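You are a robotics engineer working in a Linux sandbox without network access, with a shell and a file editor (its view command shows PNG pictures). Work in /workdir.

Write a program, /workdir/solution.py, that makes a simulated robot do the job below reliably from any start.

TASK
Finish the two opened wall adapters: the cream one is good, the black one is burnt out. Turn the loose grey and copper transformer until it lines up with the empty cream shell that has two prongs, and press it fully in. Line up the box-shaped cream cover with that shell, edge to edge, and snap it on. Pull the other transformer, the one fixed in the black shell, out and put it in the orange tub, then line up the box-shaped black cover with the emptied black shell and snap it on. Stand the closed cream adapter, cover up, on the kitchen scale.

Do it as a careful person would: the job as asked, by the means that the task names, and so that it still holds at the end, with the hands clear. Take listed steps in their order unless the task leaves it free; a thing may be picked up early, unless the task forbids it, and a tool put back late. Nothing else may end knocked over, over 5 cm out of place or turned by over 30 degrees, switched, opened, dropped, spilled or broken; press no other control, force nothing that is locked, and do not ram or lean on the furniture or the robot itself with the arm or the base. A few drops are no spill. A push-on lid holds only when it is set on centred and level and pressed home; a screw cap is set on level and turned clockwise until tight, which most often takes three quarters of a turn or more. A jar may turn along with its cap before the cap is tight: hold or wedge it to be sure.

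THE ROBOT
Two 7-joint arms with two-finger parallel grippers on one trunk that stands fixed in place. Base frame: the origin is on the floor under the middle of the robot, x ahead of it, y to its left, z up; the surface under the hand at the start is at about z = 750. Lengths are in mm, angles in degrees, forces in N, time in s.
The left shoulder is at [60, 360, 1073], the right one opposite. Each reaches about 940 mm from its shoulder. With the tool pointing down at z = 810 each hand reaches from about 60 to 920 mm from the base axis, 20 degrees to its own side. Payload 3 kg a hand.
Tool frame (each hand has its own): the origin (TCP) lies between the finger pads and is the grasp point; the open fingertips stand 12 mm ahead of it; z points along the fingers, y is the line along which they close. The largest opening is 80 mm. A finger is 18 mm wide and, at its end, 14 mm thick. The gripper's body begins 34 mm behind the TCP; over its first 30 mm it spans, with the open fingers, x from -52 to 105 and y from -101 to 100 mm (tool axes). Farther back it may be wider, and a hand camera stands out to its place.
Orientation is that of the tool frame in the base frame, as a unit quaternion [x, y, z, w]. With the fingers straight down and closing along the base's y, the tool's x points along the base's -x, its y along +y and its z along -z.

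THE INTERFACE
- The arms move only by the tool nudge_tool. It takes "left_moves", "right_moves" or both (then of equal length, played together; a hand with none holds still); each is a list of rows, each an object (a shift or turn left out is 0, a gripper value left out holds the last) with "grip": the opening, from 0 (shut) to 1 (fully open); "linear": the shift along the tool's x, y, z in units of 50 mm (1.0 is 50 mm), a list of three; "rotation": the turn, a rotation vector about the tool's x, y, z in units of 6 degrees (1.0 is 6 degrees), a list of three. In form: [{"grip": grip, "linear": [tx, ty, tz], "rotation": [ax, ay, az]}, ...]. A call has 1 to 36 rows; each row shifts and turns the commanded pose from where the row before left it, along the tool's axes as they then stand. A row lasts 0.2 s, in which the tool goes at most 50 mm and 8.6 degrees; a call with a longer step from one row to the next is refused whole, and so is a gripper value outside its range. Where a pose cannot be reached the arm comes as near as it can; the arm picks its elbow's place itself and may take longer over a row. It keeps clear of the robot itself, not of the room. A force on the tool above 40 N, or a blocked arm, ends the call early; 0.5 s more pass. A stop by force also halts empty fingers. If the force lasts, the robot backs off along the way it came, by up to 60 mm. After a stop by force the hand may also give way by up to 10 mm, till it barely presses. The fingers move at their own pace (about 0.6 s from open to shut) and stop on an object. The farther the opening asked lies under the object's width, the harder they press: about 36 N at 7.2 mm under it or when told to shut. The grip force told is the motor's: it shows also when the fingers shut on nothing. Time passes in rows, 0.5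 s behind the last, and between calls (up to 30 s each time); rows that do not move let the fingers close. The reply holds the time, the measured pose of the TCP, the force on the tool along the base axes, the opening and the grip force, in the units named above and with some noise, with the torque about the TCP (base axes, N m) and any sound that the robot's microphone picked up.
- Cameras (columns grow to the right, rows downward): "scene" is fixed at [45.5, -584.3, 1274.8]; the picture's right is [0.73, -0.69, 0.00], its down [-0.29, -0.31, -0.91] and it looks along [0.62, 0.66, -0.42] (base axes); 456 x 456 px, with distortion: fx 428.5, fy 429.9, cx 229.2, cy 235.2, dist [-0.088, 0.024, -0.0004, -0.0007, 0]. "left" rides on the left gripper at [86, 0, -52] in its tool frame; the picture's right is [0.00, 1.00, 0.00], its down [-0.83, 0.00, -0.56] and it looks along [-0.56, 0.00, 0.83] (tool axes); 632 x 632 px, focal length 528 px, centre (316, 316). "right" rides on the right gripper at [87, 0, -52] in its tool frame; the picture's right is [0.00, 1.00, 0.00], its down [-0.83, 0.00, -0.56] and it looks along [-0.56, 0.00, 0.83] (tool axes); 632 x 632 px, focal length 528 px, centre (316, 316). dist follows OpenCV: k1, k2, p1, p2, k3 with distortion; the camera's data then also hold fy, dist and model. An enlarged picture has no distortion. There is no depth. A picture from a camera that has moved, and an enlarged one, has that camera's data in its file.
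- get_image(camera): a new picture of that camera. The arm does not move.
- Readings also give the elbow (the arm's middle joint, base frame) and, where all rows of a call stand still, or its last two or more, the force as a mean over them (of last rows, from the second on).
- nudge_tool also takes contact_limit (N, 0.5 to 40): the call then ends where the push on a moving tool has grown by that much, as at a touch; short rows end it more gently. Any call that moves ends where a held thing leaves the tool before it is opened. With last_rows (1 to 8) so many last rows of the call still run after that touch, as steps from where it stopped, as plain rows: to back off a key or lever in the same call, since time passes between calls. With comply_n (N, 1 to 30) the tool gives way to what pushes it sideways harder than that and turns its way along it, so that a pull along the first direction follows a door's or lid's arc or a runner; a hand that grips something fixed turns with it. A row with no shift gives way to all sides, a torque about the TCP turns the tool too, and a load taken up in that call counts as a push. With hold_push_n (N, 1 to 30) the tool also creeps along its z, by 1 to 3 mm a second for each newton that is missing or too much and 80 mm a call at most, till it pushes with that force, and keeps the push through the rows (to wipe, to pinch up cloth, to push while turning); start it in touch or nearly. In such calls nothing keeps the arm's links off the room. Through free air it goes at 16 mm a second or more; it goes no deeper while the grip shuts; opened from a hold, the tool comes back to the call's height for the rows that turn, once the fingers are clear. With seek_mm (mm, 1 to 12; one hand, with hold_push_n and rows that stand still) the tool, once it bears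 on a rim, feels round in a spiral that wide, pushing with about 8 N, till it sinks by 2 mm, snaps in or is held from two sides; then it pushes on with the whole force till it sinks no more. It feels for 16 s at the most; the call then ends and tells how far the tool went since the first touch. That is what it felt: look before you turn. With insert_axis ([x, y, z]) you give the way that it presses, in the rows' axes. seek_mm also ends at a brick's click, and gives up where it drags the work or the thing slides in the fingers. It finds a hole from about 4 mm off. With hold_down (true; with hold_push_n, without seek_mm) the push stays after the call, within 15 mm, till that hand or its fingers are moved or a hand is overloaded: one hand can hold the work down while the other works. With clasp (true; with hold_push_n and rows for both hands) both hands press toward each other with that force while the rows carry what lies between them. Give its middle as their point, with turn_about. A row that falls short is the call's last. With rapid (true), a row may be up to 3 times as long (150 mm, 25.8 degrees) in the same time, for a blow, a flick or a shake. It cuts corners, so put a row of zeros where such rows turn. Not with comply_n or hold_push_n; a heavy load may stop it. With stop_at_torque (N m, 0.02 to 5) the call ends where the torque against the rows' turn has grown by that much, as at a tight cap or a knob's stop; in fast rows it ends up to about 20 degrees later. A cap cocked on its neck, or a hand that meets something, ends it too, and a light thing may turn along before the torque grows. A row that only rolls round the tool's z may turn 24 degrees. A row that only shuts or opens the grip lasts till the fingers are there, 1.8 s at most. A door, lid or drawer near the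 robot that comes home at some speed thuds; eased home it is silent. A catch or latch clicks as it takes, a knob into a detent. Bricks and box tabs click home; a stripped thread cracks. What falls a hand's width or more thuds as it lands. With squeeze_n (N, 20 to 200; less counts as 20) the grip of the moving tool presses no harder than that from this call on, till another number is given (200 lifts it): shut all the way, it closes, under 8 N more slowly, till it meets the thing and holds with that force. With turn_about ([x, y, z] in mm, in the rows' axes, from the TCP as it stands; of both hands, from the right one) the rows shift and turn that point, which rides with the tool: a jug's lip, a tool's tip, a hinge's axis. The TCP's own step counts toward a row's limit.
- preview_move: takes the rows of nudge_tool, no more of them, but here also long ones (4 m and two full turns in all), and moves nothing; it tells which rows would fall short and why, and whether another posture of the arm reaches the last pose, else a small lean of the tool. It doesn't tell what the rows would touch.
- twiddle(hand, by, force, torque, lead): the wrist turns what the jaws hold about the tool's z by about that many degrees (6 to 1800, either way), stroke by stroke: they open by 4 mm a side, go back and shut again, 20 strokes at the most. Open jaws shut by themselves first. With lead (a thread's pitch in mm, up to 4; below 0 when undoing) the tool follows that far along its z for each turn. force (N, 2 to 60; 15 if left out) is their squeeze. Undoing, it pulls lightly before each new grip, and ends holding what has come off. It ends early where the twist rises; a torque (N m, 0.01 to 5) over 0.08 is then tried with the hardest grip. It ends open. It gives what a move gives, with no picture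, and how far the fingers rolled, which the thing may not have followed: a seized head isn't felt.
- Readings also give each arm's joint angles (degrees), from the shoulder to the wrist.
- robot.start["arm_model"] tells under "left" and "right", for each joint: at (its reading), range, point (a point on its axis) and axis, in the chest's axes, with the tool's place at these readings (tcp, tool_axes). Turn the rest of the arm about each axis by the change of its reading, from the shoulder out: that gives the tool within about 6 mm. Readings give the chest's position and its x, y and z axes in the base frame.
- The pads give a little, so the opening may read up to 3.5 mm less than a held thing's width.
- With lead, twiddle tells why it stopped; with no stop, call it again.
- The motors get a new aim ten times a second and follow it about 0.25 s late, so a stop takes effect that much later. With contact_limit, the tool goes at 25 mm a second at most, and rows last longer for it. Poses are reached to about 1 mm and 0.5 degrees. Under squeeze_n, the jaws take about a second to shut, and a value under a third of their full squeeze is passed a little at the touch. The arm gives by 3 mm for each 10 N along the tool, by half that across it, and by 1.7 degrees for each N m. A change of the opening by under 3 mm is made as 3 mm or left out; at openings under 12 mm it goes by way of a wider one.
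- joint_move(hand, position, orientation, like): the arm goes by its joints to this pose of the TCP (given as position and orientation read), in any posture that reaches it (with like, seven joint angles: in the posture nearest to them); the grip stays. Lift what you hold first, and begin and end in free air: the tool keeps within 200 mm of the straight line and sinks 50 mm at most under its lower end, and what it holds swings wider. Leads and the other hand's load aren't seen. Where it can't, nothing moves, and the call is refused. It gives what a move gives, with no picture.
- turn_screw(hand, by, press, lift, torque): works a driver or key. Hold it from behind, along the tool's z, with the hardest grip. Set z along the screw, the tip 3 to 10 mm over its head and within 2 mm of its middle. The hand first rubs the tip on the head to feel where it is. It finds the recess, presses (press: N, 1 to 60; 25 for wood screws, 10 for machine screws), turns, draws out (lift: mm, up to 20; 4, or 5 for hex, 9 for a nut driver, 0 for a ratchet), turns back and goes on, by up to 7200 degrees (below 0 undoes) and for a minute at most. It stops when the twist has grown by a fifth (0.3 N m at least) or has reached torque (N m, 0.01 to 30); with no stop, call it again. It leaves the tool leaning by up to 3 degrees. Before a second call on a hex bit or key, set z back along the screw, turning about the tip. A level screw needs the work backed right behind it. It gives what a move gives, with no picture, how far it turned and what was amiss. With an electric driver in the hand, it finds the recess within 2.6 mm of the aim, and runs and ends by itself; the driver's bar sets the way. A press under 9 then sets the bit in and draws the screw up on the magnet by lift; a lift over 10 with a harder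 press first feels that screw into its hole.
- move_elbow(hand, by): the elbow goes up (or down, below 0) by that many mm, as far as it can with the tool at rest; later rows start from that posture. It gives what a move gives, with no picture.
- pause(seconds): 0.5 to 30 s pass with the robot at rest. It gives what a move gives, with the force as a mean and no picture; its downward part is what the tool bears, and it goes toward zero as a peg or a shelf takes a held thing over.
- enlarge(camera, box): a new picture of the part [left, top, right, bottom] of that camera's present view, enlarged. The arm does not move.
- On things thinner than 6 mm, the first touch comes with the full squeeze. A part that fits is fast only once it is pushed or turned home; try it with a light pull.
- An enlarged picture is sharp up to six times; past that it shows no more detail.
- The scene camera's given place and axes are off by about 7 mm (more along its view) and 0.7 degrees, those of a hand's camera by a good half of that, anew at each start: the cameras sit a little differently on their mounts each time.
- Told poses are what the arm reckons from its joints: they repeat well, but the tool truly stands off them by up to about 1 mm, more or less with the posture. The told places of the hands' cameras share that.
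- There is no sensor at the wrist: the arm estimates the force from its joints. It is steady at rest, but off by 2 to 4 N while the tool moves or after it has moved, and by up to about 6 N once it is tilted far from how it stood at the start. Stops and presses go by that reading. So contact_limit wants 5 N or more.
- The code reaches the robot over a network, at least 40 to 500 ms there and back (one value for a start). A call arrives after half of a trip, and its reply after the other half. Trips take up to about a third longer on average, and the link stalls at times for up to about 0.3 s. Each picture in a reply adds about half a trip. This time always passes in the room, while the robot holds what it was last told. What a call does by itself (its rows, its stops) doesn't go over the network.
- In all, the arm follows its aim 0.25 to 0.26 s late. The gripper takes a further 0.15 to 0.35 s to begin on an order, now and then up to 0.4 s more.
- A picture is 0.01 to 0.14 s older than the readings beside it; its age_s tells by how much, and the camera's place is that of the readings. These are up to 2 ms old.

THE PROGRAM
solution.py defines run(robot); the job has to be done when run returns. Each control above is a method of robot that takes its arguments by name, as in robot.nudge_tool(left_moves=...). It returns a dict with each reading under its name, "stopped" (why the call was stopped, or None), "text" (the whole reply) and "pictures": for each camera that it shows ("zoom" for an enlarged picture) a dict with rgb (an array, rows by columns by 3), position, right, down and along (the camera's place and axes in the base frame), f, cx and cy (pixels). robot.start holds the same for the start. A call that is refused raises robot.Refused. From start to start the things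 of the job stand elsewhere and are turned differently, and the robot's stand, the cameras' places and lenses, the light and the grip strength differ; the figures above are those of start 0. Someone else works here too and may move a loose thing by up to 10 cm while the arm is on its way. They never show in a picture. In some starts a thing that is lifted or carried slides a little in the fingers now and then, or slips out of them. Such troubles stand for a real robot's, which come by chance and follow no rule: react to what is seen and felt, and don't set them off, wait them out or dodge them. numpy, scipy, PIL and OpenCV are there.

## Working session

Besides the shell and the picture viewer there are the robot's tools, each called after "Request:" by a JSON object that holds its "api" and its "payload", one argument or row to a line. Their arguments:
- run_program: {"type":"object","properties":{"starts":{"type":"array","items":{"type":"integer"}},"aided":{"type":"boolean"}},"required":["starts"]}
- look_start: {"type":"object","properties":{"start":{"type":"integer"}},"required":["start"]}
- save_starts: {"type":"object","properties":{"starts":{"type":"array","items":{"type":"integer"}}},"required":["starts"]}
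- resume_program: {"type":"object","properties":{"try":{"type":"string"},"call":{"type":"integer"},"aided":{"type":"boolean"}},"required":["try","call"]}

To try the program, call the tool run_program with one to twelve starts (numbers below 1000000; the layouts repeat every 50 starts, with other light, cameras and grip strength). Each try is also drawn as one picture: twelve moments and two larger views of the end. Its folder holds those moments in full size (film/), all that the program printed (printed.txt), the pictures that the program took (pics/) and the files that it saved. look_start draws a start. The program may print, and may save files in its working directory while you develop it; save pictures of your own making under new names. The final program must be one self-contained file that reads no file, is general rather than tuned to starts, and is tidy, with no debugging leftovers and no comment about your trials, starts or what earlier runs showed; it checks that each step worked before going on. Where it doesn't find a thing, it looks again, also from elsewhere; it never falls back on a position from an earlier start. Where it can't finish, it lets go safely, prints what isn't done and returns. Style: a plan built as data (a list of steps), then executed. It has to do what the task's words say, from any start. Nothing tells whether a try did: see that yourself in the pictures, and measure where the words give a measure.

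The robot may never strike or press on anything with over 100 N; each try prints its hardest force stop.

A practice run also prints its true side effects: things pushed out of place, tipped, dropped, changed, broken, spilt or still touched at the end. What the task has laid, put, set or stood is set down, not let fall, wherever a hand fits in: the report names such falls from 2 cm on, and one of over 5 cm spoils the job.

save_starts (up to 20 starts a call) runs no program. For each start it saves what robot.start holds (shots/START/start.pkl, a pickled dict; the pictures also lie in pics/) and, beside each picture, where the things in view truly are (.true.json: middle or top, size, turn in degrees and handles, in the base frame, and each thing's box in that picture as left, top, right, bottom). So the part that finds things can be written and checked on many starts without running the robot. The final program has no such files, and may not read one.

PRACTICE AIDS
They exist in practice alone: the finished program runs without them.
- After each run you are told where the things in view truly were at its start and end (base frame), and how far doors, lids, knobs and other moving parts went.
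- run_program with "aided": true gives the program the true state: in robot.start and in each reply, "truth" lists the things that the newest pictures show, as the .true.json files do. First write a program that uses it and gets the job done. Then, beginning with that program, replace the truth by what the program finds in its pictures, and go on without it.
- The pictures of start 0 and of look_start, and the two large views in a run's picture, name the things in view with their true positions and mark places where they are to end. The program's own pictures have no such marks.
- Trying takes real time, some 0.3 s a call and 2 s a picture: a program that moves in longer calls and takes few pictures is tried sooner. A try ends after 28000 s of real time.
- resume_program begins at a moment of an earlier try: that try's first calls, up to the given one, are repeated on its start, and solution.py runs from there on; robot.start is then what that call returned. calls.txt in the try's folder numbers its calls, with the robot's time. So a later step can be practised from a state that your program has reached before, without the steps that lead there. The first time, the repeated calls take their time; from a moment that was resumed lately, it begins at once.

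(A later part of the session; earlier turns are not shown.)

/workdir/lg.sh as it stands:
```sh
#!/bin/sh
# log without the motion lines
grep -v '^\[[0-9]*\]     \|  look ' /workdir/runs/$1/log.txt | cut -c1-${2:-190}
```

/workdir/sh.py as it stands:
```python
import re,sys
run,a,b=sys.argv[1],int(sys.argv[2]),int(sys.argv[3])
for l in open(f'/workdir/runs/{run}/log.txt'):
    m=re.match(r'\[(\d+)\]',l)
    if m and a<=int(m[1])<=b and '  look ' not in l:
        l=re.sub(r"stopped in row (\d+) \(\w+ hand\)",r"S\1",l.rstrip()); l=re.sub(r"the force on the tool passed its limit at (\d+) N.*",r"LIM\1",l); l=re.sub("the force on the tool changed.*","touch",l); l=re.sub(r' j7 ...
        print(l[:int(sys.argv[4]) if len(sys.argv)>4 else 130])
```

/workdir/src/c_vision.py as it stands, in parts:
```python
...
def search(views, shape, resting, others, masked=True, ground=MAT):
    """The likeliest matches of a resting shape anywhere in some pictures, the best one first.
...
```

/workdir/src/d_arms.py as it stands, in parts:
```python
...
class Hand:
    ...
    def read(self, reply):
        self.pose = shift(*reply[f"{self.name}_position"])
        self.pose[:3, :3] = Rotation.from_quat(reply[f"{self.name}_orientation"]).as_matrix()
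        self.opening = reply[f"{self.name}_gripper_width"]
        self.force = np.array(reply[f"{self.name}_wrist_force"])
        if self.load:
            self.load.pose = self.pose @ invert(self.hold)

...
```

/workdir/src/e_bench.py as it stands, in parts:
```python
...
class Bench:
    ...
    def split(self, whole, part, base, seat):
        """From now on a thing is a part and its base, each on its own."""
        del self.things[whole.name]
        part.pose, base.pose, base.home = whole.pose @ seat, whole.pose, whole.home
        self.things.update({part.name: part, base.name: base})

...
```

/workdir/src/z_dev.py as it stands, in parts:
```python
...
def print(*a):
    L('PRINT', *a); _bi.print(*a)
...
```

Request:
{"api": "run_program", "payload": {
  "starts": [31,33,7,12,10,6,26,36,2,16,20,39],
  "aided": true
}}

```text
start 31: the program ran to its end; ended at 576 s after 288 calls; force stops 0; side effects: none; picture: runs/037_start31/film.png
truly, at the start (base frame, mm): adapter transformer middle [546.0, -77.0, 769.0], turned -124.0 degrees; cream adapter shell top [473.0, -269.0, 753.0], turned 138.0 degrees; wall adapter middle [475.0, -279.0, 761.0], turned 138.0 degrees; adapter transformer middle [608.0, 73.0, 772.0], turned -90.0 degrees; copper tub middle [830.0, 310.0, 782.0], turned -88.0 degrees; wall adapter middle [607.0, 78.0, 761.0], turned -90.0 degrees; kitchen scale pan top [838.0, 100.0, 768.0], turned -90.0 degrees; adapter cover middle [600.0, 220.0, 765.0], turned -90.0 degrees; adapter cover middle [620.0, -320.0, 765.0], turned -90.0 degrees; kitchen scale tare button middle [734.0, 45.0, 769.0], slid to -0.0 (shut 0.0, open 2.0); kitchen scale middle [820.0, 100.0, 759.0], turned -90.0 degrees
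truly, at the end (base frame, mm): cream adapter shell top [838.0, 101.0, 771.0], turned -119.0 degrees; wall adapter middle [847.0, 104.0, 779.0], turned -119.0 degrees; adapter transformer middle [804.0, 316.0, 773.0], turned 2.0 degrees; copper tub middle [830.0, 310.0, 782.0], turned -88.0 degrees; wall adapter middle [606.0, 78.0, 761.0], turned -90.0 degrees
truly, parts that move: kitchen scale tare button slides from 0 (shut) to 2 (open) mm: -0 at the start, -0 to -0 on the way, -0 at the end
Trouble (press the loose transformer into the cream shell): the loose transformer slipped out of the fingers.
All steps are done.
calls 288 pics 60 robot s 575.8 real s 781

start 33: the program ran to its end; ended at 494 s after 295 calls; force stops 0; side effects: none; picture: runs/037_start33/film.png
truly, at the start (base frame, mm): adapter transformer middle [479.0, -17.0, 769.0], turned 60.0 degrees; cream adapter shell top [499.0, -361.0, 753.0], turned 151.0 degrees; wall adapter middle [503.0, -371.0, 761.0], turned 151.0 degrees; adapter transformer middle [608.0, 23.0, 772.0], turned -90.0 degrees; copper tub middle [614.0, 322.0, 782.0], turned -177.0 degrees; wall adapter middle [607.0, 28.0, 761.0], turned -90.0 degrees; kitchen scale pan top [838.0, 50.0, 768.0], turned -90.0 degrees; adapter cover middle [600.0, 170.0, 765.0], turned -90.0 degrees; adapter cover middle [620.0, -370.0, 765.0], turned -90.0 degrees; small copper coil middle [645.0, 283.0, 760.0], turned -179.0 degrees; kitchen scale tare button middle [734.0, -5.0, 769.0], slid to -0.0 (shut 0.0, open 2.0); kitchen scale middle [820.0, 50.0, 759.0], turned -90.0 degrees
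truly, at the end (base frame, mm): cream adapter shell top [838.0, 51.0, 771.0], turned -119.0 degrees; wall adapter middle [848.0, 55.0, 779.0], turned -119.0 degrees; adapter transformer middle [608.0, 351.0, 773.0], turned 3.0 degrees; copper tub middle [614.0, 322.0, 782.0], turned -177.0 degrees; wall adapter middle [606.0, 30.0, 761.0], turned -90.0 degrees; kitchen scale pan top [838.0, 50.0, 768.0], turned -90.0 degrees
truly, parts that move: kitchen scale tare button slides from 0 (shut) to 2 (open) mm: -0 at the start, -0 to -0 on the way, -0 at the end
All steps are done.
calls 295 pics 60 robot s 493.9 real s 710

start 7: the program ran to its end; ended at 440 s after 265 calls; force stops 0; side effects: none; picture: runs/037_start7/film.png
truly, at the start (base frame, mm): adapter transformer middle [666.0, -282.0, 769.0], turned -22.0 degrees; cream adapter shell top [441.0, -75.0, 753.0], turned 89.0 degrees; wall adapter middle [434.0, -83.0, 761.0], turned 89.0 degrees; adapter transformer middle [558.0, 73.0, 772.0], turned -90.0 degrees; copper tub middle [780.0, 310.0, 782.0], turned -88.0 degrees; wall adapter middle [557.0, 78.0, 761.0], turned -90.0 degrees; kitchen scale pan top [788.0, 100.0, 768.0], turned -90.0 degrees; adapter cover middle [550.0, 220.0, 765.0], turned -90.0 degrees; adapter cover middle [570.0, -320.0, 765.0], turned -90.0 degrees; kitchen scale tare button middle [684.0, 45.0, 769.0], slid to -0.0 (shut 0.0, open 2.0); bundled power cord middle [718.0, -102.0, 763.0], turned -90.0 degrees; small copper coil middle [820.0, 340.0, 760.0], turned -90.0 degrees; kitchen scale middle [770.0, 100.0, 759.0], turned -90.0 degrees; boards tub middle [784.0, 500.0, 782.0], turned -92.0 degrees
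truly, at the end (base frame, mm): cream adapter shell top [786.0, 101.0, 771.0], turned 121.0 degrees; wall adapter middle [785.0, 91.0, 779.0], turned 121.0 degrees; adapter transformer middle [754.0, 316.0, 773.0], turned 2.0 degrees; copper tub middle [780.0, 310.0, 782.0], turned -88.0 degrees; wall adapter middle [556.0, 79.0, 761.0], turned -90.0 degrees
truly, parts that move: kitchen scale tare button slides from 0 (shut) to 2 (open) mm: -0 at the start, -0 to -0 on the way, -0 at the end
All steps are done.
calls 265 pics 56 robot s 440.2 real s 648

start 12: the program ran to its end; ended at 515 s after 320 calls; force stops 0; side effects: none; picture: runs/037_start12/film.png
truly, at the start (base frame, mm): adapter transformer middle [578.0, -234.0, 769.0], turned -31.0 degrees; cream adapter shell top [537.0, -491.0, 753.0], turned 172.0 degrees; wall adapter middle [544.0, -499.0, 761.0], turned 172.0 degrees; adapter transformer middle [558.0, 23.0, 772.0], turned -90.0 degrees; copper tub middle [780.0, 260.0, 782.0], turned -88.0 degrees; wall adapter middle [557.0, 28.0, 761.0], turned -90.0 degrees; kitchen scale pan top [788.0, 50.0, 768.0], turned -90.0 degrees; adapter cover middle [570.0, -370.0, 765.0], turned -90.0 degrees; adapter cover middle [550.0, 170.0, 765.0], turned -90.0 degrees; kitchen scale tare button middle [684.0, -5.0, 769.0], slid to -0.0 (shut 0.0, open 2.0); kitchen scale middle [770.0, 50.0, 759.0], turned -90.0 degrees; small copper coil middle [820.0, 290.0, 760.0], turned -90.0 degrees; bundled power cord middle [718.0, -152.0, 763.0], turned -90.0 degrees
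truly, at the end (base frame, mm): cream adapter shell top [787.0, 49.0, 771.0], turned 135.0 degrees; wall adapter middle [788.0, 39.0, 779.0], turned 135.0 degrees; adapter transformer middle [755.0, 266.0, 773.0], turned 2.0 degrees; copper tub middle [780.0, 260.0, 782.0], turned -88.0 degrees; wall adapter middle [557.0, 29.0, 761.0], turned -90.0 degrees; kitchen scale pan top [788.0, 50.0, 768.0], turned -90.0 degrees
truly, parts that move: kitchen scale tare button slides from 0 (shut) to 2 (open) mm: -0 at the start, -0 to -0 on the way, -0 at the end
Trouble (snap the cream cover on): the cream cover slipped out of the fingers.
Trouble (snap the cream cover on): the cream cover could not be brought to its place.
All steps are done.
calls 320 pics 70 robot s 514.7 real s 748

start 10: the program ran to its end; ended at 430 s after 269 calls; force stops 0; side effects: none; picture: runs/037_start10/film.png
truly, at the start (base frame, mm): adapter transformer middle [570.0, -69.0, 769.0], turned -112.0 degrees; cream adapter shell top [380.0, -40.0, 753.0], turned -55.0 degrees; wall adapter middle [381.0, -30.0, 761.0], turned -55.0 degrees; adapter transformer middle [508.0, 73.0, 772.0], turned -90.0 degrees; copper tub middle [730.0, 310.0, 782.0], turned -88.0 degrees; wall adapter middle [507.0, 78.0, 761.0], turned -90.0 degrees; kitchen scale pan top [738.0, 100.0, 768.0], turned -90.0 degrees; adapter cover middle [500.0, 220.0, 765.0], turned -90.0 degrees; bundled power cord middle [668.0, -102.0, 763.0], turned -90.0 degrees; cord strain relief middle [819.0, -47.0, 818.0], turned -81.0 degrees; adapter cover middle [520.0, -320.0, 765.0], turned -90.0 degrees; power lead middle [764.0, -51.0, 767.0]; inner power wire middle [856.0, -50.0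, 820.0]; gold cable connector middle [773.0, -322.0, 756.0], turned -167.0 degrees; kitchen scale tare button middle [634.0, 45.0, 769.0], slid to -0.0 (shut 0.0, open 2.0); antenna cable end middle [810.0, -305.0, 761.0]
truly, at the end (base frame, mm): cream adapter shell top [739.0, 99.0, 771.0], turned -29.0 degrees; wall adapter middle [735.0, 109.0, 779.0], turned -29.0 degrees; adapter transformer middle [706.0, 316.0, 773.0], turned 2.0 degrees; copper tub middle [730.0, 310.0, 782.0], turned -88.0 degrees; wall adapter middle [507.0, 78.0, 761.0], turned -90.0 degrees; kitchen scale pan top [738.0, 100.0, 768.0], turned -90.0 degrees; boards tub middle [734.0, 500.0, 782.0], turned -92.0 degrees
truly, parts that move: kitchen scale tare button slides from 0 (shut) to 2 (open) mm: -0 at the start, -0 to -0 on the way, -0 at the end
All steps are done.
calls 269 pics 56 robot s 429.8 real s 659

start 6: the program ran to its end; ended at 448 s after 261 calls; force stops 0; side effects: none; picture: runs/037_start6/film.png
truly, at the start (base frame, mm): adapter transformer middle [791.0, -183.0, 769.0], turned 112.0 degrees; cream adapter shell top [482.0, -150.0, 753.0], turned 18.0 degrees; wall adapter middle [472.0, -146.0, 761.0], turned 18.0 degrees; adapter transformer middle [608.0, 123.0, 772.0], turned -90.0 degrees; copper tub middle [831.0, 333.0, 782.0], turned 90.0 degrees; wall adapter middle [607.0, 128.0, 761.0], turned -90.0 degrees; kitchen scale pan top [838.0, 150.0, 768.0], turned -90.0 degrees; adapter cover middle [620.0, -270.0, 765.0], turned -90.0 degrees; adapter cover middle [600.0, 270.0, 765.0], turned -90.0 degrees; bundled power cord middle [768.0, -53.0, 763.0], turned -90.0 degrees
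truly, at the end (base frame, mm): cream adapter shell top [839.0, 150.0, 771.0], turned 60.0 degrees; wall adapter middle [829.0, 147.0, 779.0], turned 60.0 degrees; adapter transformer middle [806.0, 368.0, 773.0], turned 0.0 degrees; copper tub middle [831.0, 333.0, 782.0], turned 90.0 degrees; wall adapter middle [606.0, 128.0, 761.0], turned -90.0 degrees; kitchen scale pan top [838.0, 150.0, 768.0], turned -90.0 degrees
truly, parts that move: kitchen scale tare button slides from 0 (shut) to 2 (open) mm: -0 at the start, -0 to -0 on the way, -0 at the end
All steps are done.
calls 261 pics 56 robot s 447.7 real s 654

start 26: the program ran to its end; ended at 391 s after 260 calls; force stops 0; side effects: none; picture: runs/037_start26/film.png
truly, at the start (base frame, mm): adapter transformer middle [360.0, -49.0, 769.0], turned 3.0 degrees; cream adapter shell top [466.0, -210.0, 753.0], turned 22.0 degrees; wall adapter middle [456.0, -207.0, 761.0], turned 22.0 degrees; adapter transformer middle [408.0, 73.0, 772.0], turned -90.0 degrees; copper tub middle [854.0, 410.0, 782.0], turned -179.0 degrees; wall adapter middle [407.0, 78.0, 761.0], turned -90.0 degrees; kitchen scale pan top [638.0, 100.0, 768.0], turned -90.0 degrees; boards tub middle [634.0, 500.0, 782.0], turned -92.0 degrees; small circuit board middle [670.0, 500.0, 761.0], turned -78.0 degrees; kitchen scale middle [620.0, 100.0, 759.0], turned -90.0 degrees; adapter cover middle [400.0, 220.0, 765.0], turned -90.0 degrees; bundled power cord middle [568.0, -102.0, 763.0], turned -90.0 degrees; cord strain relief middle [719.0, -47.0, 818.0], turned -81.0 degrees; slim hard drive middle [844.0, 171.0, 788.0], turned 47.0 degrees; adapter cover middle [420.0, -320.0, 765.0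], turned -90.0 degrees; inner power wire middle [756.0, -50.0, 820.0]
truly, at the end (base frame, mm): cream adapter shell top [639.0, 102.0, 771.0], turned 45.0 degrees; wall adapter middle [628.0, 101.0, 779.0], turned 45.0 degrees; adapter transformer middle [837.0, 416.0, 773.0], turned 2.0 degrees; copper tub middle [854.0, 410.0, 782.0], turned -179.0 degrees; wall adapter middle [407.0, 78.0, 761.0], turned -90.0 degrees; kitchen scale pan top [638.0, 100.0, 768.0], turned -90.0 degrees; boards tub middle [634.0, 500.0, 782.0], turned -92.0 degrees; wire tub middle [638.0, 690.0, 782.0], turned -89.0 degrees; gold cable connector middle [673.0, -322.0, 756.0], turned -167.0 degrees
truly, parts that move: kitchen scale tare button slides from 0 (shut) to 2 (open) mm: -0 at the start, -0 to -0 on the way, -0 at the end
All steps are done.
calls 260 pics 56 robot s 390.9 real s 608

start 36: the program ran to its end; ended at 518 s after 308 calls; force stops 0; side effects: none; picture: runs/037_start36/film.png
truly, at the start (base frame, mm): adapter transformer middle [591.0, -222.0, 769.0], turned -130.0 degrees; cream adapter shell top [689.0, -263.0, 753.0], turned -94.0 degrees; wall adapter middle [696.0, -256.0, 761.0], turned -94.0 degrees; adapter transformer middle [558.0, 73.0, 772.0], turned -90.0 degrees; copper tub middle [780.0, 310.0, 782.0], turned -88.0 degrees; wall adapter middle [557.0, 78.0, 761.0], turned -90.0 degrees; kitchen scale pan top [788.0, 100.0, 768.0], turned -90.0 degrees; adapter cover middle [550.0, 220.0, 765.0], turned -90.0 degrees; adapter cover middle [570.0, -320.0, 765.0], turned -90.0 degrees; kitchen scale tare button middle [684.0, 45.0, 769.0], slid to -0.0 (shut 0.0, open 2.0); kitchen scale middle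 [770.0, 100.0, 759.0], turned -90.0 degrees; bundled power cord middle [718.0, -102.0, 763.0], turned -90.0 degrees
truly, at the end (base frame, mm): cream adapter shell top [786.0, 102.0, 771.0], turned -59.0 degrees; wall adapter middle [787.0, 112.0, 779.0], turned -59.0 degrees; adapter transformer middle [754.0, 316.0, 773.0], turned 2.0 degrees; copper tub middle [780.0, 310.0, 782.0], turned -88.0 degrees; wall adapter middle [557.0, 79.0, 761.0], turned -90.0 degrees; kitchen scale pan top [788.0, 100.0, 768.0], turned -90.0 degrees
truly, parts that move: kitchen scale tare button slides from 0 (shut) to 2 (open) mm: -0 at the start, -0 to -0 on the way, -0 at the end
Trouble (press the loose transformer into the cream shell): the loose transformer slipped out of the fingers.
Trouble (stand the black adapter as it stood): the black adapter slipped out of the fingers.
All steps are done.
calls 308 pics 64 robot s 518.4 real s 735

start 2: the program ran to its end; ended at 451 s after 287 calls; force stops 0; side effects: none; picture: runs/037_start2/film.png
truly, at the start (base frame, mm): adapter transformer middle [494.0, 26.0, 769.0], turned 61.0 degrees; cream adapter shell top [723.0, -378.0, 753.0], turned -178.0 degrees; wall adapter middle [731.0, -384.0, 761.0], turned -178.0 degrees; adapter transformer middle [608.0, 23.0, 772.0], turned -90.0 degrees; copper tub middle [830.0, 260.0, 782.0], turned -88.0 degrees; wall adapter middle [607.0, 28.0, 761.0], turned -90.0 degrees; kitchen scale pan top [838.0, 50.0, 768.0], turned -90.0 degrees; adapter cover middle [600.0, 170.0, 765.0], turned -90.0 degrees; small copper coil middle [870.0, 290.0, 760.0], turned -90.0 degrees; kitchen scale tare button middle [734.0, -5.0, 769.0], slid to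 -0.0 (shut 0.0, open 2.0); kitchen scale middle [820.0, 50.0, 759.0], turned -90.0 degrees; adapter cover middle [620.0, -370.0, 765.0], turned -90.0 degrees; boards tub middle [834.0, 450.0, 782.0], turned -92.0 degrees; small circuit board middle [870.0, 450.0, 761.0], turned -78.0 degrees
truly, at the end (base frame, mm): cream adapter shell top [837.0, 50.0, 771.0], turned -121.0 degrees; wall adapter middle [847.0, 53.0, 779.0], turned -121.0 degrees; adapter transformer middle [805.0, 266.0, 773.0], turned 2.0 degrees; copper tub middle [830.0, 260.0, 782.0], turned -88.0 degrees; wall adapter middle [608.0, 27.0, 761.0], turned -90.0 degrees; kitchen scale pan top [838.0, 50.0, 768.0], turned -90.0 degrees
truly, parts that move: kitchen scale tare button slides from 0 (shut) to 2 (open) mm: -0 at the start, -0 to -0 on the way, -0 at the end
All steps are done.
calls 287 pics 59 robot s 450.6 real s 669

start 16: the program ran to its end; ended at 539 s after 291 calls; force stops 1, the hardest at 40 N; side effects: none; picture: runs/037_start16/film.png
truly, at the start (base frame, mm): adapter transformer middle [253.0, -213.0, 769.0], turned -80.0 degrees; cream adapter shell top [312.0, -77.0, 753.0], turned 11.0 degrees; wall adapter middle [303.0, -72.0, 761.0], turned 11.0 degrees; adapter transformer middle [408.0, 73.0, 772.0], turned -90.0 degrees; copper tub middle [630.0, 310.0, 782.0], turned -88.0 degrees; wall adapter middle [407.0, 78.0, 761.0], turned -90.0 degrees; kitchen scale pan top [638.0, 100.0, 768.0], turned -90.0 degrees; bundled power cord middle [568.0, -102.0, 763.0], turned -90.0 degrees; adapter cover middle [420.0, -320.0, 765.0], turned -90.0 degrees; small copper coil middle [670.0, 340.0, 760.0], turned -90.0 degrees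; gold cable connector middle [673.0, -322.0, 756.0], turned -167.0 degrees; antenna cable end middle [710.0, -305.0, 761.0]; cord strain relief middle [719.0, -47.0, 818.0], turned -81.0 degrees; kitchen scale middle [620.0, 100.0, 759.0], turned -90.0 degrees; adapter cover middle [400.0, 220.0, 765.0], turned -90.0 degrees; antenna lead middle [757.0, -296.0, 774.0]
truly, at the end (base frame, mm): cream adapter shell top [638.0, 99.0, 771.0], turned 44.0 degrees; wall adapter middle [628.0, 98.0, 779.0], turned 44.0 degrees; adapter transformer middle [609.0, 301.0, 779.0], turned -3.0 degrees; copper tub middle [630.0, 310.0, 782.0], turned -88.0 degrees; wall adapter middle [407.0, 78.0, 761.0], turned -90.0 degrees; boards tub middle [634.0, 500.0, 782.0], turned -92.0 degrees; small circuit board middle [670.0, 500.0, 761.0], turned -78.0 degrees; small copper coil middle [670.0, 340.0, 760.0], turned -90.0 degrees; gold cable connector middle [673.0, -322.0, 756.0], turned -167.0 degrees
truly, parts that move: kitchen scale tare button slides from 0 (shut) to 2 (open) mm: -0 at the start, -0 to -0 on the way, -0 at the end
Trouble (put that transformer in the orange tub): the burnt transformer slipped out of the fingers.
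All steps are done.
calls 291 pics 61 robot s 538.5 real s 760

start 20: the program ran to its end; ended at 544 s after 319 calls; force stops 0; side effects: none; picture: runs/037_start20/film.png
truly, at the start (base frame, mm): adapter transformer middle [480.0, -311.0, 769.0], turned 56.0 degrees; cream adapter shell top [720.0, -268.0, 753.0], turned -159.0 degrees; wall adapter middle [730.0, -271.0, 761.0], turned -159.0 degrees; adapter transformer middle [608.0, 73.0, 772.0], turned -90.0 degrees; copper tub middle [830.0, 310.0, 782.0], turned -88.0 degrees; wall adapter middle [607.0, 78.0, 761.0], turned -90.0 degrees; kitchen scale pan top [838.0, 100.0, 768.0], turned -90.0 degrees; adapter cover middle [600.0, 220.0, 765.0], turned -90.0 degrees; adapter cover middle [620.0, -320.0, 765.0], turned -90.0 degrees; kitchen scale tare button middle [734.0, 45.0, 769.0], slid to -0.0 (shut 0.0, open 2.0); kitchen scale middle [820.0, 100.0, 759.0], turned -90.0 degrees
truly, at the end (base frame, mm): cream adapter shell top [839.0, 98.0, 771.0], turned -120.0 degrees; wall adapter middle [849.0, 102.0, 779.0], turned -120.0 degrees; adapter transformer middle [805.0, 317.0, 773.0], turned 2.0 degrees; copper tub middle [830.0, 310.0, 782.0], turned -88.0 degrees; wall adapter middle [607.0, 77.0, 761.0], turned -90.0 degrees; kitchen scale pan top [838.0, 100.0, 768.0], turned -90.0 degrees
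truly, parts that move: kitchen scale tare button slides from 0 (shut) to 2 (open) mm: -0 at the start, -0 to -0 on the way, -0 at the end
Trouble (press the loose transformer into the cream shell): the loose transformer slipped out of the fingers.
All steps are done.
calls 319 pics 67 robot s 543.8 real s 773

start 39: the program ran to its end; ended at 433 s after 272 calls; force stops 0; side effects: none; picture: runs/037_start39/film.png
truly, at the start (base frame, mm): adapter transformer middle [492.0, -149.0, 769.0], turned -168.0 degrees; cream adapter shell top [371.0, -223.0, 753.0], turned 13.0 degrees; wall adapter middle [362.0, -219.0, 761.0], turned 13.0 degrees; adapter transformer middle [458.0, 123.0, 772.0], turned -90.0 degrees; copper tub middle [612.0, 338.0, 782.0], turned 93.0 degrees; wall adapter middle [457.0, 128.0, 761.0], turned -90.0 degrees; kitchen scale pan top [688.0, 150.0, 768.0], turned -90.0 degrees; adapter cover middle [470.0, -270.0, 765.0], turned -90.0 degrees; small copper coil middle [572.0, 307.0, 760.0], turned 91.0 degrees; kitchen scale middle [670.0, 150.0, 759.0], turned -90.0 degrees; bundled power cord middle [618.0, -52.0, 763.0], turned -90.0 degrees; gold cable connector middle [723.0, -272.0, 756.0], turned -167.0 degrees; antenna cable end middle [760.0, -255.0, 761.0]; kitchen scale tare button middle [584.0, 95.0, 769.0], slid to -0.0 (shut 0.0, open 2.0); adapter cover middle [450.0, 270.0, 765.0], turned -90.0 degrees; antenna lead middle [807.0, -246.0, 774.0]
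truly, at the end (base frame, mm): cream adapter shell top [688.0, 150.0, 771.0], turned 61.0 degrees; wall adapter middle [678.0, 146.0, 779.0], turned 61.0 degrees; adapter transformer middle [630.0, 346.0, 773.0], turned 3.0 degrees; copper tub middle [612.0, 338.0, 782.0], turned 93.0 degrees; wall adapter middle [457.0, 129.0, 761.0], turned -89.0 degrees; kitchen scale pan top [688.0, 150.0, 768.0], turned -90.0 degrees; small copper coil middle [572.0, 307.0, 760.0], turned 91.0 degrees; boards tub middle [684.0, 550.0, 782.0], turned -92.0 degrees; adapter cover middle [450.0, 121.0, 787.0], turned -89.0 degrees
truly, parts that move: kitchen scale tare button slides from 0 (shut) to 2 (open) mm: -0 at the start, -0 to -0 on the way, -0 at the end
All steps are done.
calls 272 pics 56 robot s 432.5 real s 645
```

```bash
cd /workdir; cat > t38.py <<'EOF'
import re,glob,sys
for f in sorted(glob.glob(f'/workdir/runs/{sys.argv[1]}_*/log.txt')):
    L=open(f).read().split('\n'); out=[]
    for i,l in enumerate(L):
        if 'heard' in l and 'snap' in l.split('heard')[1]:
            k=0
            while re.search(r' 1 30 ',L[i-k]): k+=1
            F=eval(re.search(r'F (\[.*?\])',l)[1]); out.append('%d:%.0fN'%(k,F[2]))
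    print(f.split('/')[-2][4:],out,end=' | ')
EOF
python t38.py 037; echo; ./lg.sh 037_start12 175 | grep -A22 'cream cover slipped' | cut -c1-175; ./lg.sh 037_start16 175 | grep -A9 'transformer slipped'
```

```text
start10 ['12:33N', '5:18N', '6:20N'] | start12 ['6:20N', '4:12N', '5:20N'] | start16 ['14:33N', '4:16N', '5:17N'] | start2 ['12:30N', '5:14N', '7:24N'] | start20 ['11:33N', '5:18N', '6:23N'] | start26 ['7:26N', '4:15N', '5:22N'] | start31 ['16:31N', '5:17N', '6:23N'] | start33 ['5:17N', '5:16N', '5:14N'] | start36 ['16:30N', '6:20N', '5:18N'] | start39 ['17:33N', '3:10N', '4:15N'] | start6 ['5:16N', '4:11N', '5:16N'] | start7 ['3:12N', '4:12N', '5:16N'] | 
[92] PRINT Trouble (snap the cream cover on): the cream cover slipped out of the fingers.
[92] STEP snap the cream cover on t 164.7 cpu 44
[97]   REC v030 open cream adapter True (538.3 -490.5 750.0 y171.8 l0.0) moved 0.3 0.1  0.82/0.9 0.74/0.9 0.1s
[97]   ANY [30, 31] cream cover True (607.5 -391.2 780.1 y46.1 l0.1) side 5 lean 180 propped False  0.93/1.0 0.93/1.0 0.93/1.0 0.92/0.3 0.92/0.3 flat ['0.93/1.0'] 14.0s
[99]   ANY [32] cream cover True (607.4 -391.3 780.1 y-133.8 l0.1) side 5 lean 180 propped False  0.90/1.0 0.90/1.0 0.90/1.0 0.90/1.0 0.88/1.0 flat ['0.88/1.0'] 2.9s
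[102]   REC v033 cream cover True (607.5 -391.5 780.1 y-133.8 l0.1) moved 0.2 0.0  0.80/1.0 0.80/1.0 0.41/1.0 0.53/1.0 0.50/1.0 0.51/1.0 0.80/1.0 0.55/1.0 0.47/1.0 0.53/1.0 0.
[109]   LOAD v034 cream cover change [0.5 0.1 0.9] [ 2.2  0.7 -0.1] TRUE [([580.0, -340.0, 828.0], 30.0, 93)] mid [ 581.3 -341.   827.1] 0.61/0.7 0.69/0.8 0.56/0.7 0.65/0.8 0.
[116]   REC v035 cream cover False (572.5 -327.0 790.9 y-150.0 l86.5) moved 0.0 0.0 TRUE [([580.0, -341.0, 790.0], 29.0, 94)] mid [ 580. -340.  790.] 0.61/1.0 0.61/1.0 0.23/1.
[120]   REC v036 cream cover True (573.8 -327.1 790.9 y-151.1 l86.5) moved 1.3 1.1 TRUE [([580.0, -341.0, 790.0], 29.0, 94)] mid [ 581.  -340.2  790. ] 0.94/1.0 0.94/1.0 0.0s
[123]   REC v037 cream cover True (574.3 -327.5 790.9 y-151.1 l86.5) moved 0.7 0.1 TRUE [([580.0, -341.0, 790.0], 29.0, 94)] mid [ 581.5 -340.7  790. ] 0.89/1.0 0.54/1.0 0.1s
[131]   LOAD v038 cream cover change [ 0.4  0.4 -1.9] [15.8 -0.5 -0.4] TRUE [([581.0, -343.0, 799.0], 30.0, 15)] mid [ 580.9 -342.3  799.1] 0.60/0.8 0.95/0.8 0.94/0.8 0.58/0.9
[131] PRINT Trouble (snap the cream cover on): the cream cover could not be brought to its place.
[131] STEP snap the cream cover on t 232.3 cpu 64
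[139]   REC v039 open cream adapter True (537.8 -489.9 750.0 y171.9 l0.0) moved 0.8 0.1 ERR(-0.6 -1.6 0.0 y-0.1) tilt0 0.84/0.9 0.74/0.9 0.1s
[139]   ANY [39, 40] cream cover True (581.4 -343.1 750.0 y29.5 l0.0) side 0 lean 0 propped False ERR(0.8 0.6 0.0 y-0.5) tilt0 0.96/1.0 0.96/1.0 0.95/1.0 0.94/1.0 0.93/1.0 fla
[141]   ANY [41] cream cover True (581.7 -343.4 750.0 y29.5 l0.0) side 0 lean 0 propped False ERR(0.9 0.2 0.0 y-0.5) tilt0 0.96/1.0 0.96/1.0 0.95/1.0 0.93/1.0 0.71/1.0 flat ['
[144]   REC v042 cream cover True (581.4 -343.2 750.0 y29.5 l0.0) moved 0.4 0.0 ERR(0.7 0.5 0.0 y-0.5) tilt0 0.91/1.0 0.69/1.0 0.1s
[151]   LOAD v043 cream cover change [-0. -0.  0.] [ 0.  0. -0.] ERR(-0.0 -0.4 0.9 y0.7) tilt0 0.65/0.8 0.65/0.8 0.48/0.6 0.63/0.8 0.50/0.7 0.47/0.7 0.54/0.7 0.50/0.8 0.46/0.8
[151]   REC v043 open cream adapter True (537.7 -490.8 750.0 y171.7 l0.0) moved 0.9 0.1 ERR(-0.6 -0.7 0.0 y-0.3) tilt0 0.79/0.8 0.67/0.8 0.1s
[153]   LOAD v044 cream cover change [-0.5 -0.2 -0.3] [ 1.6  0.1 -0.1] ERR(-0.5 -1.2 -0.6 y0.4) tilt0 0.62/0.8 0.72/0.8 0.54/0.6 0.54/0.8 0.55/0.7 0.55/0.7 0.43/0.7 0.44/0.9 0
[160]   REC v045 cream cover True (537.5 -489.6 772.0 y171.2 l0.0) moved 1.2 0.5 ERR(-0.4 -1.4 -1.0 y-0.8) tilt0 0.77/1.0 0.65/1.0 0.32/1.0 0.44/1.0 0.43/1.0 0.50/1.0 0.78/1.0
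[172]   REC v046 cream adapter True (538.0 -490.4 750.0 y171.8 l0.0) moved 0.6 0.1 ERR(-0.9 -1.2 0.0 y-0.2) tilt0 0.95/0.9 0.76/0.9 0.1s
[172] STEP pull the transformer out of the black shell t 303.3 cpu 80
[187] PRINT Trouble (put that transformer in the orange tub): the burnt transformer slipped out of the fingers.
[187] STEP put that transformer in the orange tub t 356.8 cpu 46
[192]   REC v041 black cover True (397.5 229.5 750.0 y-89.7 l0.0) moved 10.6 0.3 ERR(0.5 0.5 0.0 y0.3) tilt0 0.64/1.0 0.63/1.0 0.34/1.0 0.65/1.0 0.78/1.0 0.31/1.0 0.64/1.0 0.7
[192]   REC v041 black shell True (398.4 71.6 750.0 y-55.6 l0.2) moved 2.4 0.2 ERR(-1.1 -0.1 -0.0 y0.4) tilt0 0.63/0.9 0.54/0.9 0.32/0.9 0.32/0.9 0.43/0.9 0.40/0.9 0.64/0.9 0.
[192]   ANY [41, 42] burnt transformer True (465.9 186.7 772.0 y179.0 l89.8) side 4 lean 90 propped False TRUE [([484.0, 180.0, 775.0], 97.0, 90)] mid [484.8 186.3 772.1] 0.91
[194]   ANY [43] burnt transformer True (465.4 187.6 773.5 y179.1 l89.8) side 4 lean 90 propped True TRUE [([484.0, 180.0, 775.0], 97.0, 90)] mid [484.4 187.3 773.6] 0.85/1.0 
[196]   REC v044 tub True (631.1 309.6 750.0 y92.0 l0.0) moved 0.5 0.0 ERR(0.4 1.1 0.0 y-180.0) tilt0 0.92/1.0 0.92/1.0 0.0s
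[199]   REC v045 burnt transformer True (465.7 188.5 773.1 y179.0 l89.1) moved 1.0 2.1 TRUE [([484.0, 180.0, 775.0], 97.0, 90)] mid [484.6 188.1 772.8] 0.81/1.0 0.65/0.9 0.1s
[207]   LOAD v046 burnt transformer change [-0.7  0.6  0.9] [0.2 0.7 0. ] TRUE [([609.0, 301.0, 816.0], 69.0, 91)] mid [609.6 309.3 813.1] 0.56/0.9 0.66/1.0 0.54/0.9 0.61/0.9 
[214]   REC v047 burnt transformer True (590.4 307.3 776.0 y-178.1 l89.8) moved 0.9 0.2 TRUE [([609.0, 301.0, 779.0], -3.0, 90)] mid [609.4 307.9 776.1] 0.70/1.0 0.61/0.9 0.23
```

View /workdir/runs/037_start16/film.png

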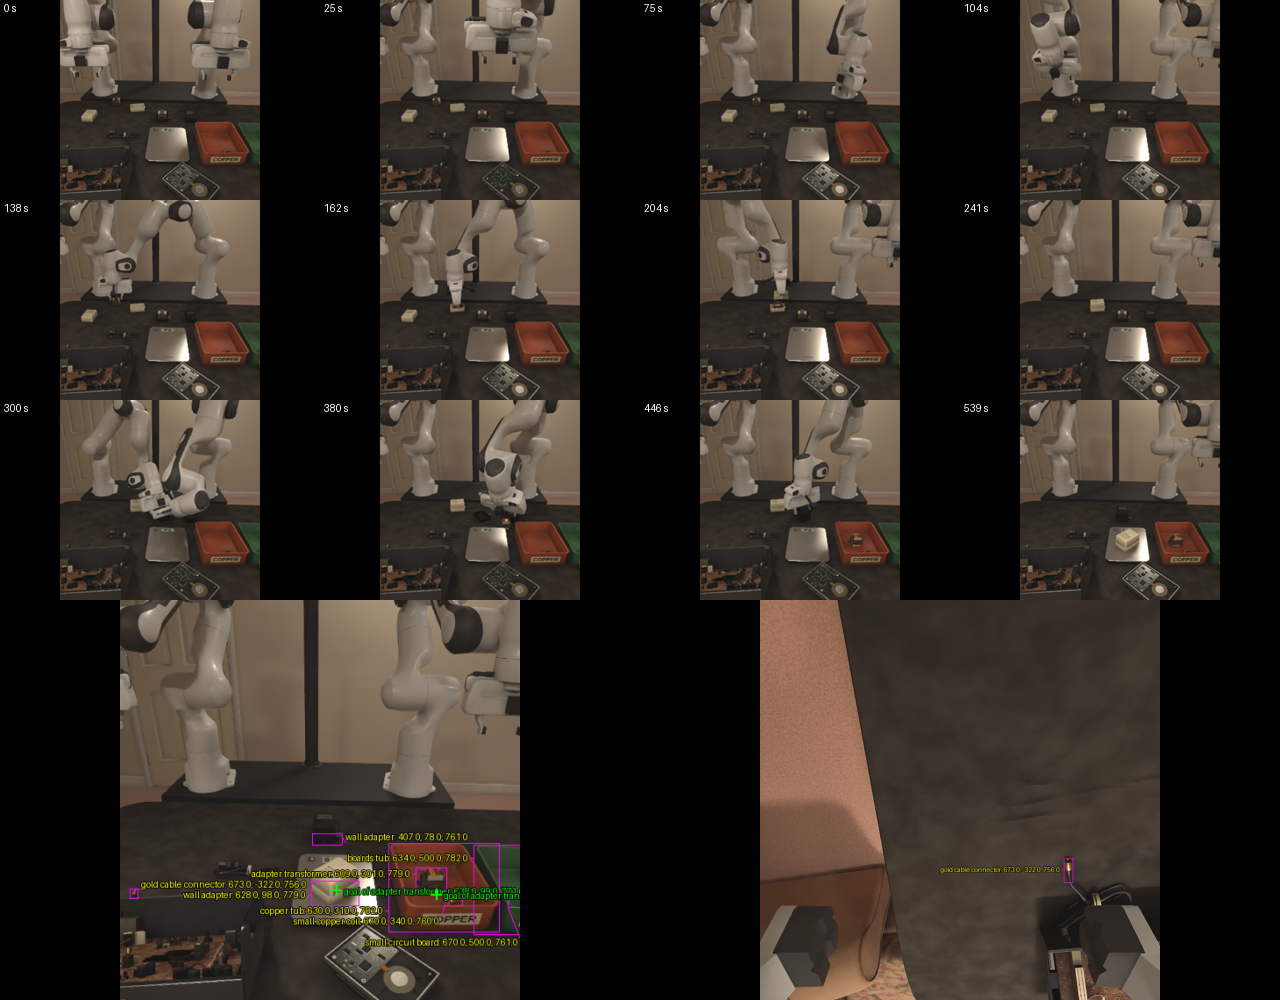

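```bash
cd /workdir; for r in 032 033 034 035; do python t38.py $r; echo; done; grep -n 'snap' runs/037_start39/log.txt | head -3 | cut -c1-100; python sh.py 037_start39 66 90 110; python sh.py 037_start31 74 112 110 | grep -A22 ERR | tail -24
```

```text
start11 ['6:22N', '6:19N', '5:19N'] | start12 ['4:-2N', '5:16N', '0:0N'] | start13 ['7:24N', '7:24N', '6:25N'] | start15 ['5:18N', '6:20N', '6:19N'] | start16 ['6:20N', '0:1N', '5:18N'] | start17 ['6:21N', '5:19N', '7:24N'] | start18 ['5:18N', '5:15N', '6:20N'] | start20 ['6:21N', '6:21N', '6:21N'] | start21 ['5:17N', '5:17N', '6:21N'] | start33 ['5:17N', '6:20N'] | start39 ['6:22N', '4:16N', '5:21N'] | start9 ['11:33N', '6:20N', '7:26N'] | 
start22 ['6:23N', '5:19N', '5:18N'] | start23 ['5:17N', '4:16N', '6:22N'] | start24 ['6:23N', '6:19N', '6:20N'] | start25 ['6:25N', '5:16N', '5:16N'] | start27 ['6:23N', '5:18N', '5:15N'] | start28 ['5:17N', '4:11N', '6:19N'] | start29 ['6:23N', '4:15N', '7:25N'] | start30 ['6:20N', '5:16N', '6:19N'] | start31 ['5:18N', '5:20N', '6:23N'] | start33 ['5:19N', '6:21N', '5:18N'] | start34 ['5:17N', '5:17N', '6:23N'] | start35 [] | 
start29 ['6:18N', '0:1N', '6:19N'] | start31 ['4:1N', '5:16N', '6:22N'] | start33 ['5:-1N', '6:19N', '5:16N'] | start35 ['5:18N'] | start36 ['8:0N', '6:18N', '5:17N'] | start37 [] | start38 ['5:17N', '5:16N', '6:20N'] | start50 ['5:18N', '6:22N'] | start51 ['6:21N', '5:15N', '5:18N'] | start52 ['6:22N', '5:18N', '5:17N'] | start53 ['6:21N', '5:16N', '7:26N'] | start55 ['6:20N', '4:14N', '6:20N'] | 
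start10 ['6:0N'] | start12 ['6:19N'] | start26 ['5:20N'] | start31 ['5:17N'] | start33 ['5:17N'] | start36 ['10:31N'] | start6 ['6:20N'] | start7 ['5:19N'] | 
103:[87]     r 1 30 (369.4 -220.7 805.4 y13.2 l6.0) F [-0.3, 7.3, 32.9] w 0.0 j7 34.6 ['heard: snap'
109:[91] STEP snap the cream cover on t 162.9 cpu 41
140:[117]     r 1 30 (369.5 -218.9 815.6 y14.4 l6.8) F [0.2, -0.4, 10.2] w 0.0 j7 34.3 ['heard: snap
[66] REC v026 loose transformer True (370.6 -221.8 753.0 y13.3 l0.0) moved 0.6 0.0 ERR(-0.1 0.4 -1.0 y0.3) til
[67] r 13  (370.4 -220.4 828.6 y13.4 l6.7) F [0.6, 1.6, 1.6] w 57.6
[68] r 1  (370.4 -220.3 828.9 y13.4 l6.8) F [0.8, 1.8, 1.9] w 0.0
[69] r 1  (370.5 -220.0 811.5 y13.2 l7.1) F [0.8, 0.2, 0.9] w 0.0
[70] r 8 6 (369.9 -220.2 806.3 y13.2 l7.1) F [-1.0, 2.4, 1.7] w 0.0 ["S5: touch
[71] r 1 30 (369.9 -219.7 805.9 y13.2 l7.1) F [-2.0, 1.1, 7.3] w 0.0
[72] r 1 30 (370.0 -219.4 805.9 y13.2 l7.1) F [-1.9, 1.5, 7.3] w 0.0
[73] r 1 30 (369.7 -219.5 805.8 y13.2 l6.7) F [0.4, 1.6, 12.1] w 0.0
[74] r 1 30 (369.7 -219.7 805.8 y13.2 l6.8) F [0.4, 2.1, 14.8] w 0.0
[75] r 1 30 (369.8 -219.5 805.7 y13.2 l6.6) F [-1.1, -1.0, 21.4] w 0.0
[76] r 1 30 (369.8 -219.8 805.6 y13.3 l6.6) F [-0.2, 2.4, 23.4] w 0.0
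[77] r 1 30 (369.9 -219.7 805.6 y13.3 l6.5) F [-1.2, -0.5, 27.3] w 0.0
[78] r 1 30 (369.9 -219.7 805.5 y13.3 l6.5) F [-0.9, 1.2, 29.9] w 0.0
[79] r 1 30 (369.7 -219.9 805.5 y13.3 l6.4) F [1.3, 2.3, 31.9] w 0.0
[80] r 1 30 (369.8 -219.8 805.4 y13.3 l6.2) F [-1.7, -0.3, 36.3] w 0.0
[81] r 1 30 (370.0 -219.8 805.4 y13.4 l6.3) F [-3.9, 1.1, 33.7] w 0.0
[82] r 1 30 (370.1 -219.7 805.5 y13.4 l6.4) F [-4.1, -0.6, 31.7] w 0.0
[83] r 1 30 (370.1 -219.4 805.5 y13.3 l6.4) F [-2.4, -5.5, 34.5] w 0.0
[84] r 1 30 (369.7 -219.3 805.6 y12.9 l6.4) F [6.2, -6.8, 27.1] w 0.0
[85] r 1 30 (369.1 -220.3 805.6 y13.0 l6.3) F [6.1, 0.6, 32.9] w 0.0
[86] r 1 30 (369.1 -220.4 805.5 y13.1 l6.1) F [2.4, 3.2, 34.2] w 0.0
[87] r 1 30 (369.4 -220.7 805.4 y13.2 l6.0) F [-0.3, 7.3, 32.9] w 0.0 ['heard: snap']
[88] r 2  (366.7 -224.9 858.4 y13.1 l7.1) F [0.2, 0.3, -0.5] w 0.0
[89] r 1  (366.7 -224.9 858.3 y13.1 l7.1) F [0.5, 0.4, -0.6] w 79.9
[90] r 5  (390.3 -212.9 1041.5 y23.9 l29.6) F [0.3, 0.0, -2.0] w 79.9
[90] r 1 30 (472.0 -268.1 805.1 y48.2 l7.0) F [-3.3, 0.8, 18.6] w 0.0
[91] r 1 30 (472.0 -268.1 805.1 y48.2 l6.9) F [-3.3, 0.8, 18.4] w 0.0
[92] r 1 30 (472.0 -268.1 805.1 y48.1 l7.0) F [-2.5, 2.2, 20.7] w 0.0
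[93] r 1 30 (472.1 -268.2 805.0 y48.2 l6.9) F [-2.9, 1.3, 28.7] w 0.0
[94] r 1 30 (471.9 -268.0 805.0 y48.2 l6.9) F [-2.0, 1.1, 28.8] w 0.0
[95] r 1 30 (471.9 -267.8 805.1 y48.1 l7.0) F [-2.2, 0.6, 31.4] w 0.0
[96] r 1 30 (472.3 -268.2 805.1 y48.2 l6.9) F [-2.0, 2.8, 34.1] w 0.0
[97] r 1 30 (472.4 -268.2 805.0 y48.2 l6.9) F [-6.7, -0.2, 35.3] w 0.0
[98] r 1 30 (472.4 -268.2 804.9 y48.1 l6.9) F [-7.5, -2.8, 33.8] w 0.0
[99] r 1 30 (471.5 -267.0 805.3 y48.1 l7.0) F [-4.2, -3.2, 27.4] w 0.0
[100] r 1 30 (470.4 -266.1 804.6 y48.1 l7.0) F [-2.1, -0.1, 30.5] w 0.0
[101] r 1 30 (470.3 -266.6 804.7 y48.1 l7.2) F [1.2, 4.6, 29.4] w 0.0
[102] r 1 30 (472.1 -268.7 804.8 y48.1 l7.0) F [4.5, 6.6, 31.0] w 0.0 ['heard: snap']
[103] r 2  (467.8 -271.8 856.1 y48.1 l7.0) F [-0.6, -0.8, -1.1] w 0.0
[104] r 1  (467.9 -271.7 856.4 y48.1 l7.1) F [-0.9, -0.7, -1.1] w 80.0
--
[106] REC v031 open cream adapter True (471.9 -271.1 750.0 y138.0 l0.0) moved 0.9 0.2 ERR(-0.6 -0.1 0.0 y-0.0)
[106] STEP snap the cream cover on t 247.6 cpu 69
[107] r 21  (619.2 -322.1 834.0 y-180.0 l0.5) F [1.1, 0.2, -1.7] w 80.0
[108] r 1  (619.2 -321.9 834.0 y179.9 l0.5) F [1.1, 0.6, -1.6] w 72.0
[109] REC v032 cream cover True (620.3 -320.5 750.0 y-90.1 l0.0) moved 0.5 0.0 ERR(0.5 0.3 0.0 y-0.1) tilt0 0.
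[110] r 1  (619.9 -320.1 805.1 y179.9 l0.2) F [-0.1, -1.3, -0.6] w 72.0
[111] r 1 8 (619.9 -320.6 769.8 y180.0 l0.4) F [-1.1, 0.2, -0.9] w 72.0
[112] r 1  (619.9 -320.5 769.7 y180.0 l0.3) F [-1.3, 0.1, -0.2] w 59.5
```

```bash
cd /workdir; cat > t39.py <<'EOF'
import re,glob,sys,numpy as np
for f in sorted(glob.glob(f'/workdir/runs/{sys.argv[1]}_*/log.txt')):
    L=open(f).read().split('\n')
    i=next((i for i,l in enumerate(L) if 'heard' in l and 'snap' in l.split('heard')[1]),None)
    if i is None: continue
    k=0
    while re.search(r' 1 30 ',L[i-k]): k+=1
    rec=next(l for l in L[i::-1] if 'REC' in l and 'loose transformer True' in l)
    T=[float(x) for x in re.search(r'True \((\S+) (\S+) (\S+) y(\S+) ',rec).groups()]
    P=lambda l:[float(x) for x in re.search(r'\((\S+) (\S+) (\S+) y(\S+) ',l).groups()]
    a=P(L[i-k+2]); F=eval(re.search(r'F (\[.*?\])',L[i])[1])
    c,s=np.cos(np.radians(a[3])),np.sin(np.radians(a[3]))
    print(f.split('/')[-2][4:].ljust(8),'stage',k,'relyaw %4.0f'%((a[3]-T[3]+180)%360-180),'z %.1f'%a[2],'F tool x %.1f y %.1f z %.0f'%(-(c*F[0]+s*F[1]),-s*F[0]+c*F[1],F[2]),re.search(r'ERR\(.*?\)',rec)[0])
EOF
python t39.py 037; python t39.py 033 | cut -c1-48
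```

```text
start10  stage 12 relyaw   90 z 805.3 F tool x 3.3 y -1.1 z 33 ERR(-0.8 2.2 -1.0 y0.3)
start12  stage 6 relyaw   90 z 805.6 F tool x 1.7 y 0.4 z 20 ERR(-1.2 -0.2 -1.0 y-0.0)
start16  stage 14 relyaw  -90 z 805.3 F tool x -5.5 y 2.4 z 33 ERR(1.0 -0.1 -1.0 y0.0)
start2   stage 12 relyaw  -90 z 805.6 F tool x 2.5 y 5.6 z 30 ERR(0.4 -1.5 -1.0 y0.5)
start20  stage 11 relyaw  -90 z 806.9 F tool x -1.8 y 8.6 z 33 ERR(0.1 0.4 -1.0 y-0.3)
start26  stage 7 relyaw   90 z 805.6 F tool x 1.3 y 2.8 z 26 ERR(0.2 0.2 -1.0 y-0.3)
start31  stage 16 relyaw  -90 z 805.3 F tool x -7.9 y 1.0 z 31 ERR(-1.1 0.0 -1.0 y-0.0)
start33  stage 5 relyaw  -90 z 805.5 F tool x 3.4 y -0.9 z 17 ERR(0.0 -0.2 -1.0 y-0.2)
start36  stage 16 relyaw   90 z 805.7 F tool x -6.2 y 0.6 z 30 ERR(0.8 1.3 -1.0 y-0.3)
start39  stage 17 relyaw   -0 z 805.9 F tool x -1.4 y 7.2 z 33 ERR(-0.1 0.4 -1.0 y0.3)
start6   stage 5 relyaw   90 z 805.6 F tool x 0.2 y 2.3 z 16 ERR(0.4 0.6 -1.0 y-0.5)
start7   stage 3 relyaw   90 z 805.9 F tool x -2.7 y 0.3 z 12 ERR(0.6 1.0 -1.0 y-0.2)
start22  stage 6 relyaw  -90 z 804.6 F tool x -0
start23  stage 5 relyaw  -90 z 804.6 F tool x 1.
start24  stage 6 relyaw  -90 z 804.8 F tool x 1.
start25  stage 6 relyaw  -90 z 804.6 F tool x 1.
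start27  stage 6 relyaw  -90 z 804.7 F tool x 2.
start28  stage 5 relyaw   90 z 804.3 F tool x 1.
start29  stage 6 relyaw  -90 z 804.6 F tool x -0
start30  stage 6 relyaw  -90 z 804.5 F tool x -0
start31  stage 5 relyaw  -90 z 804.7 F tool x 1.
start33  stage 5 relyaw  -90 z 804.5 F tool x 0.
start34  stage 5 relyaw   90 z 804.9 F tool x 1.
```

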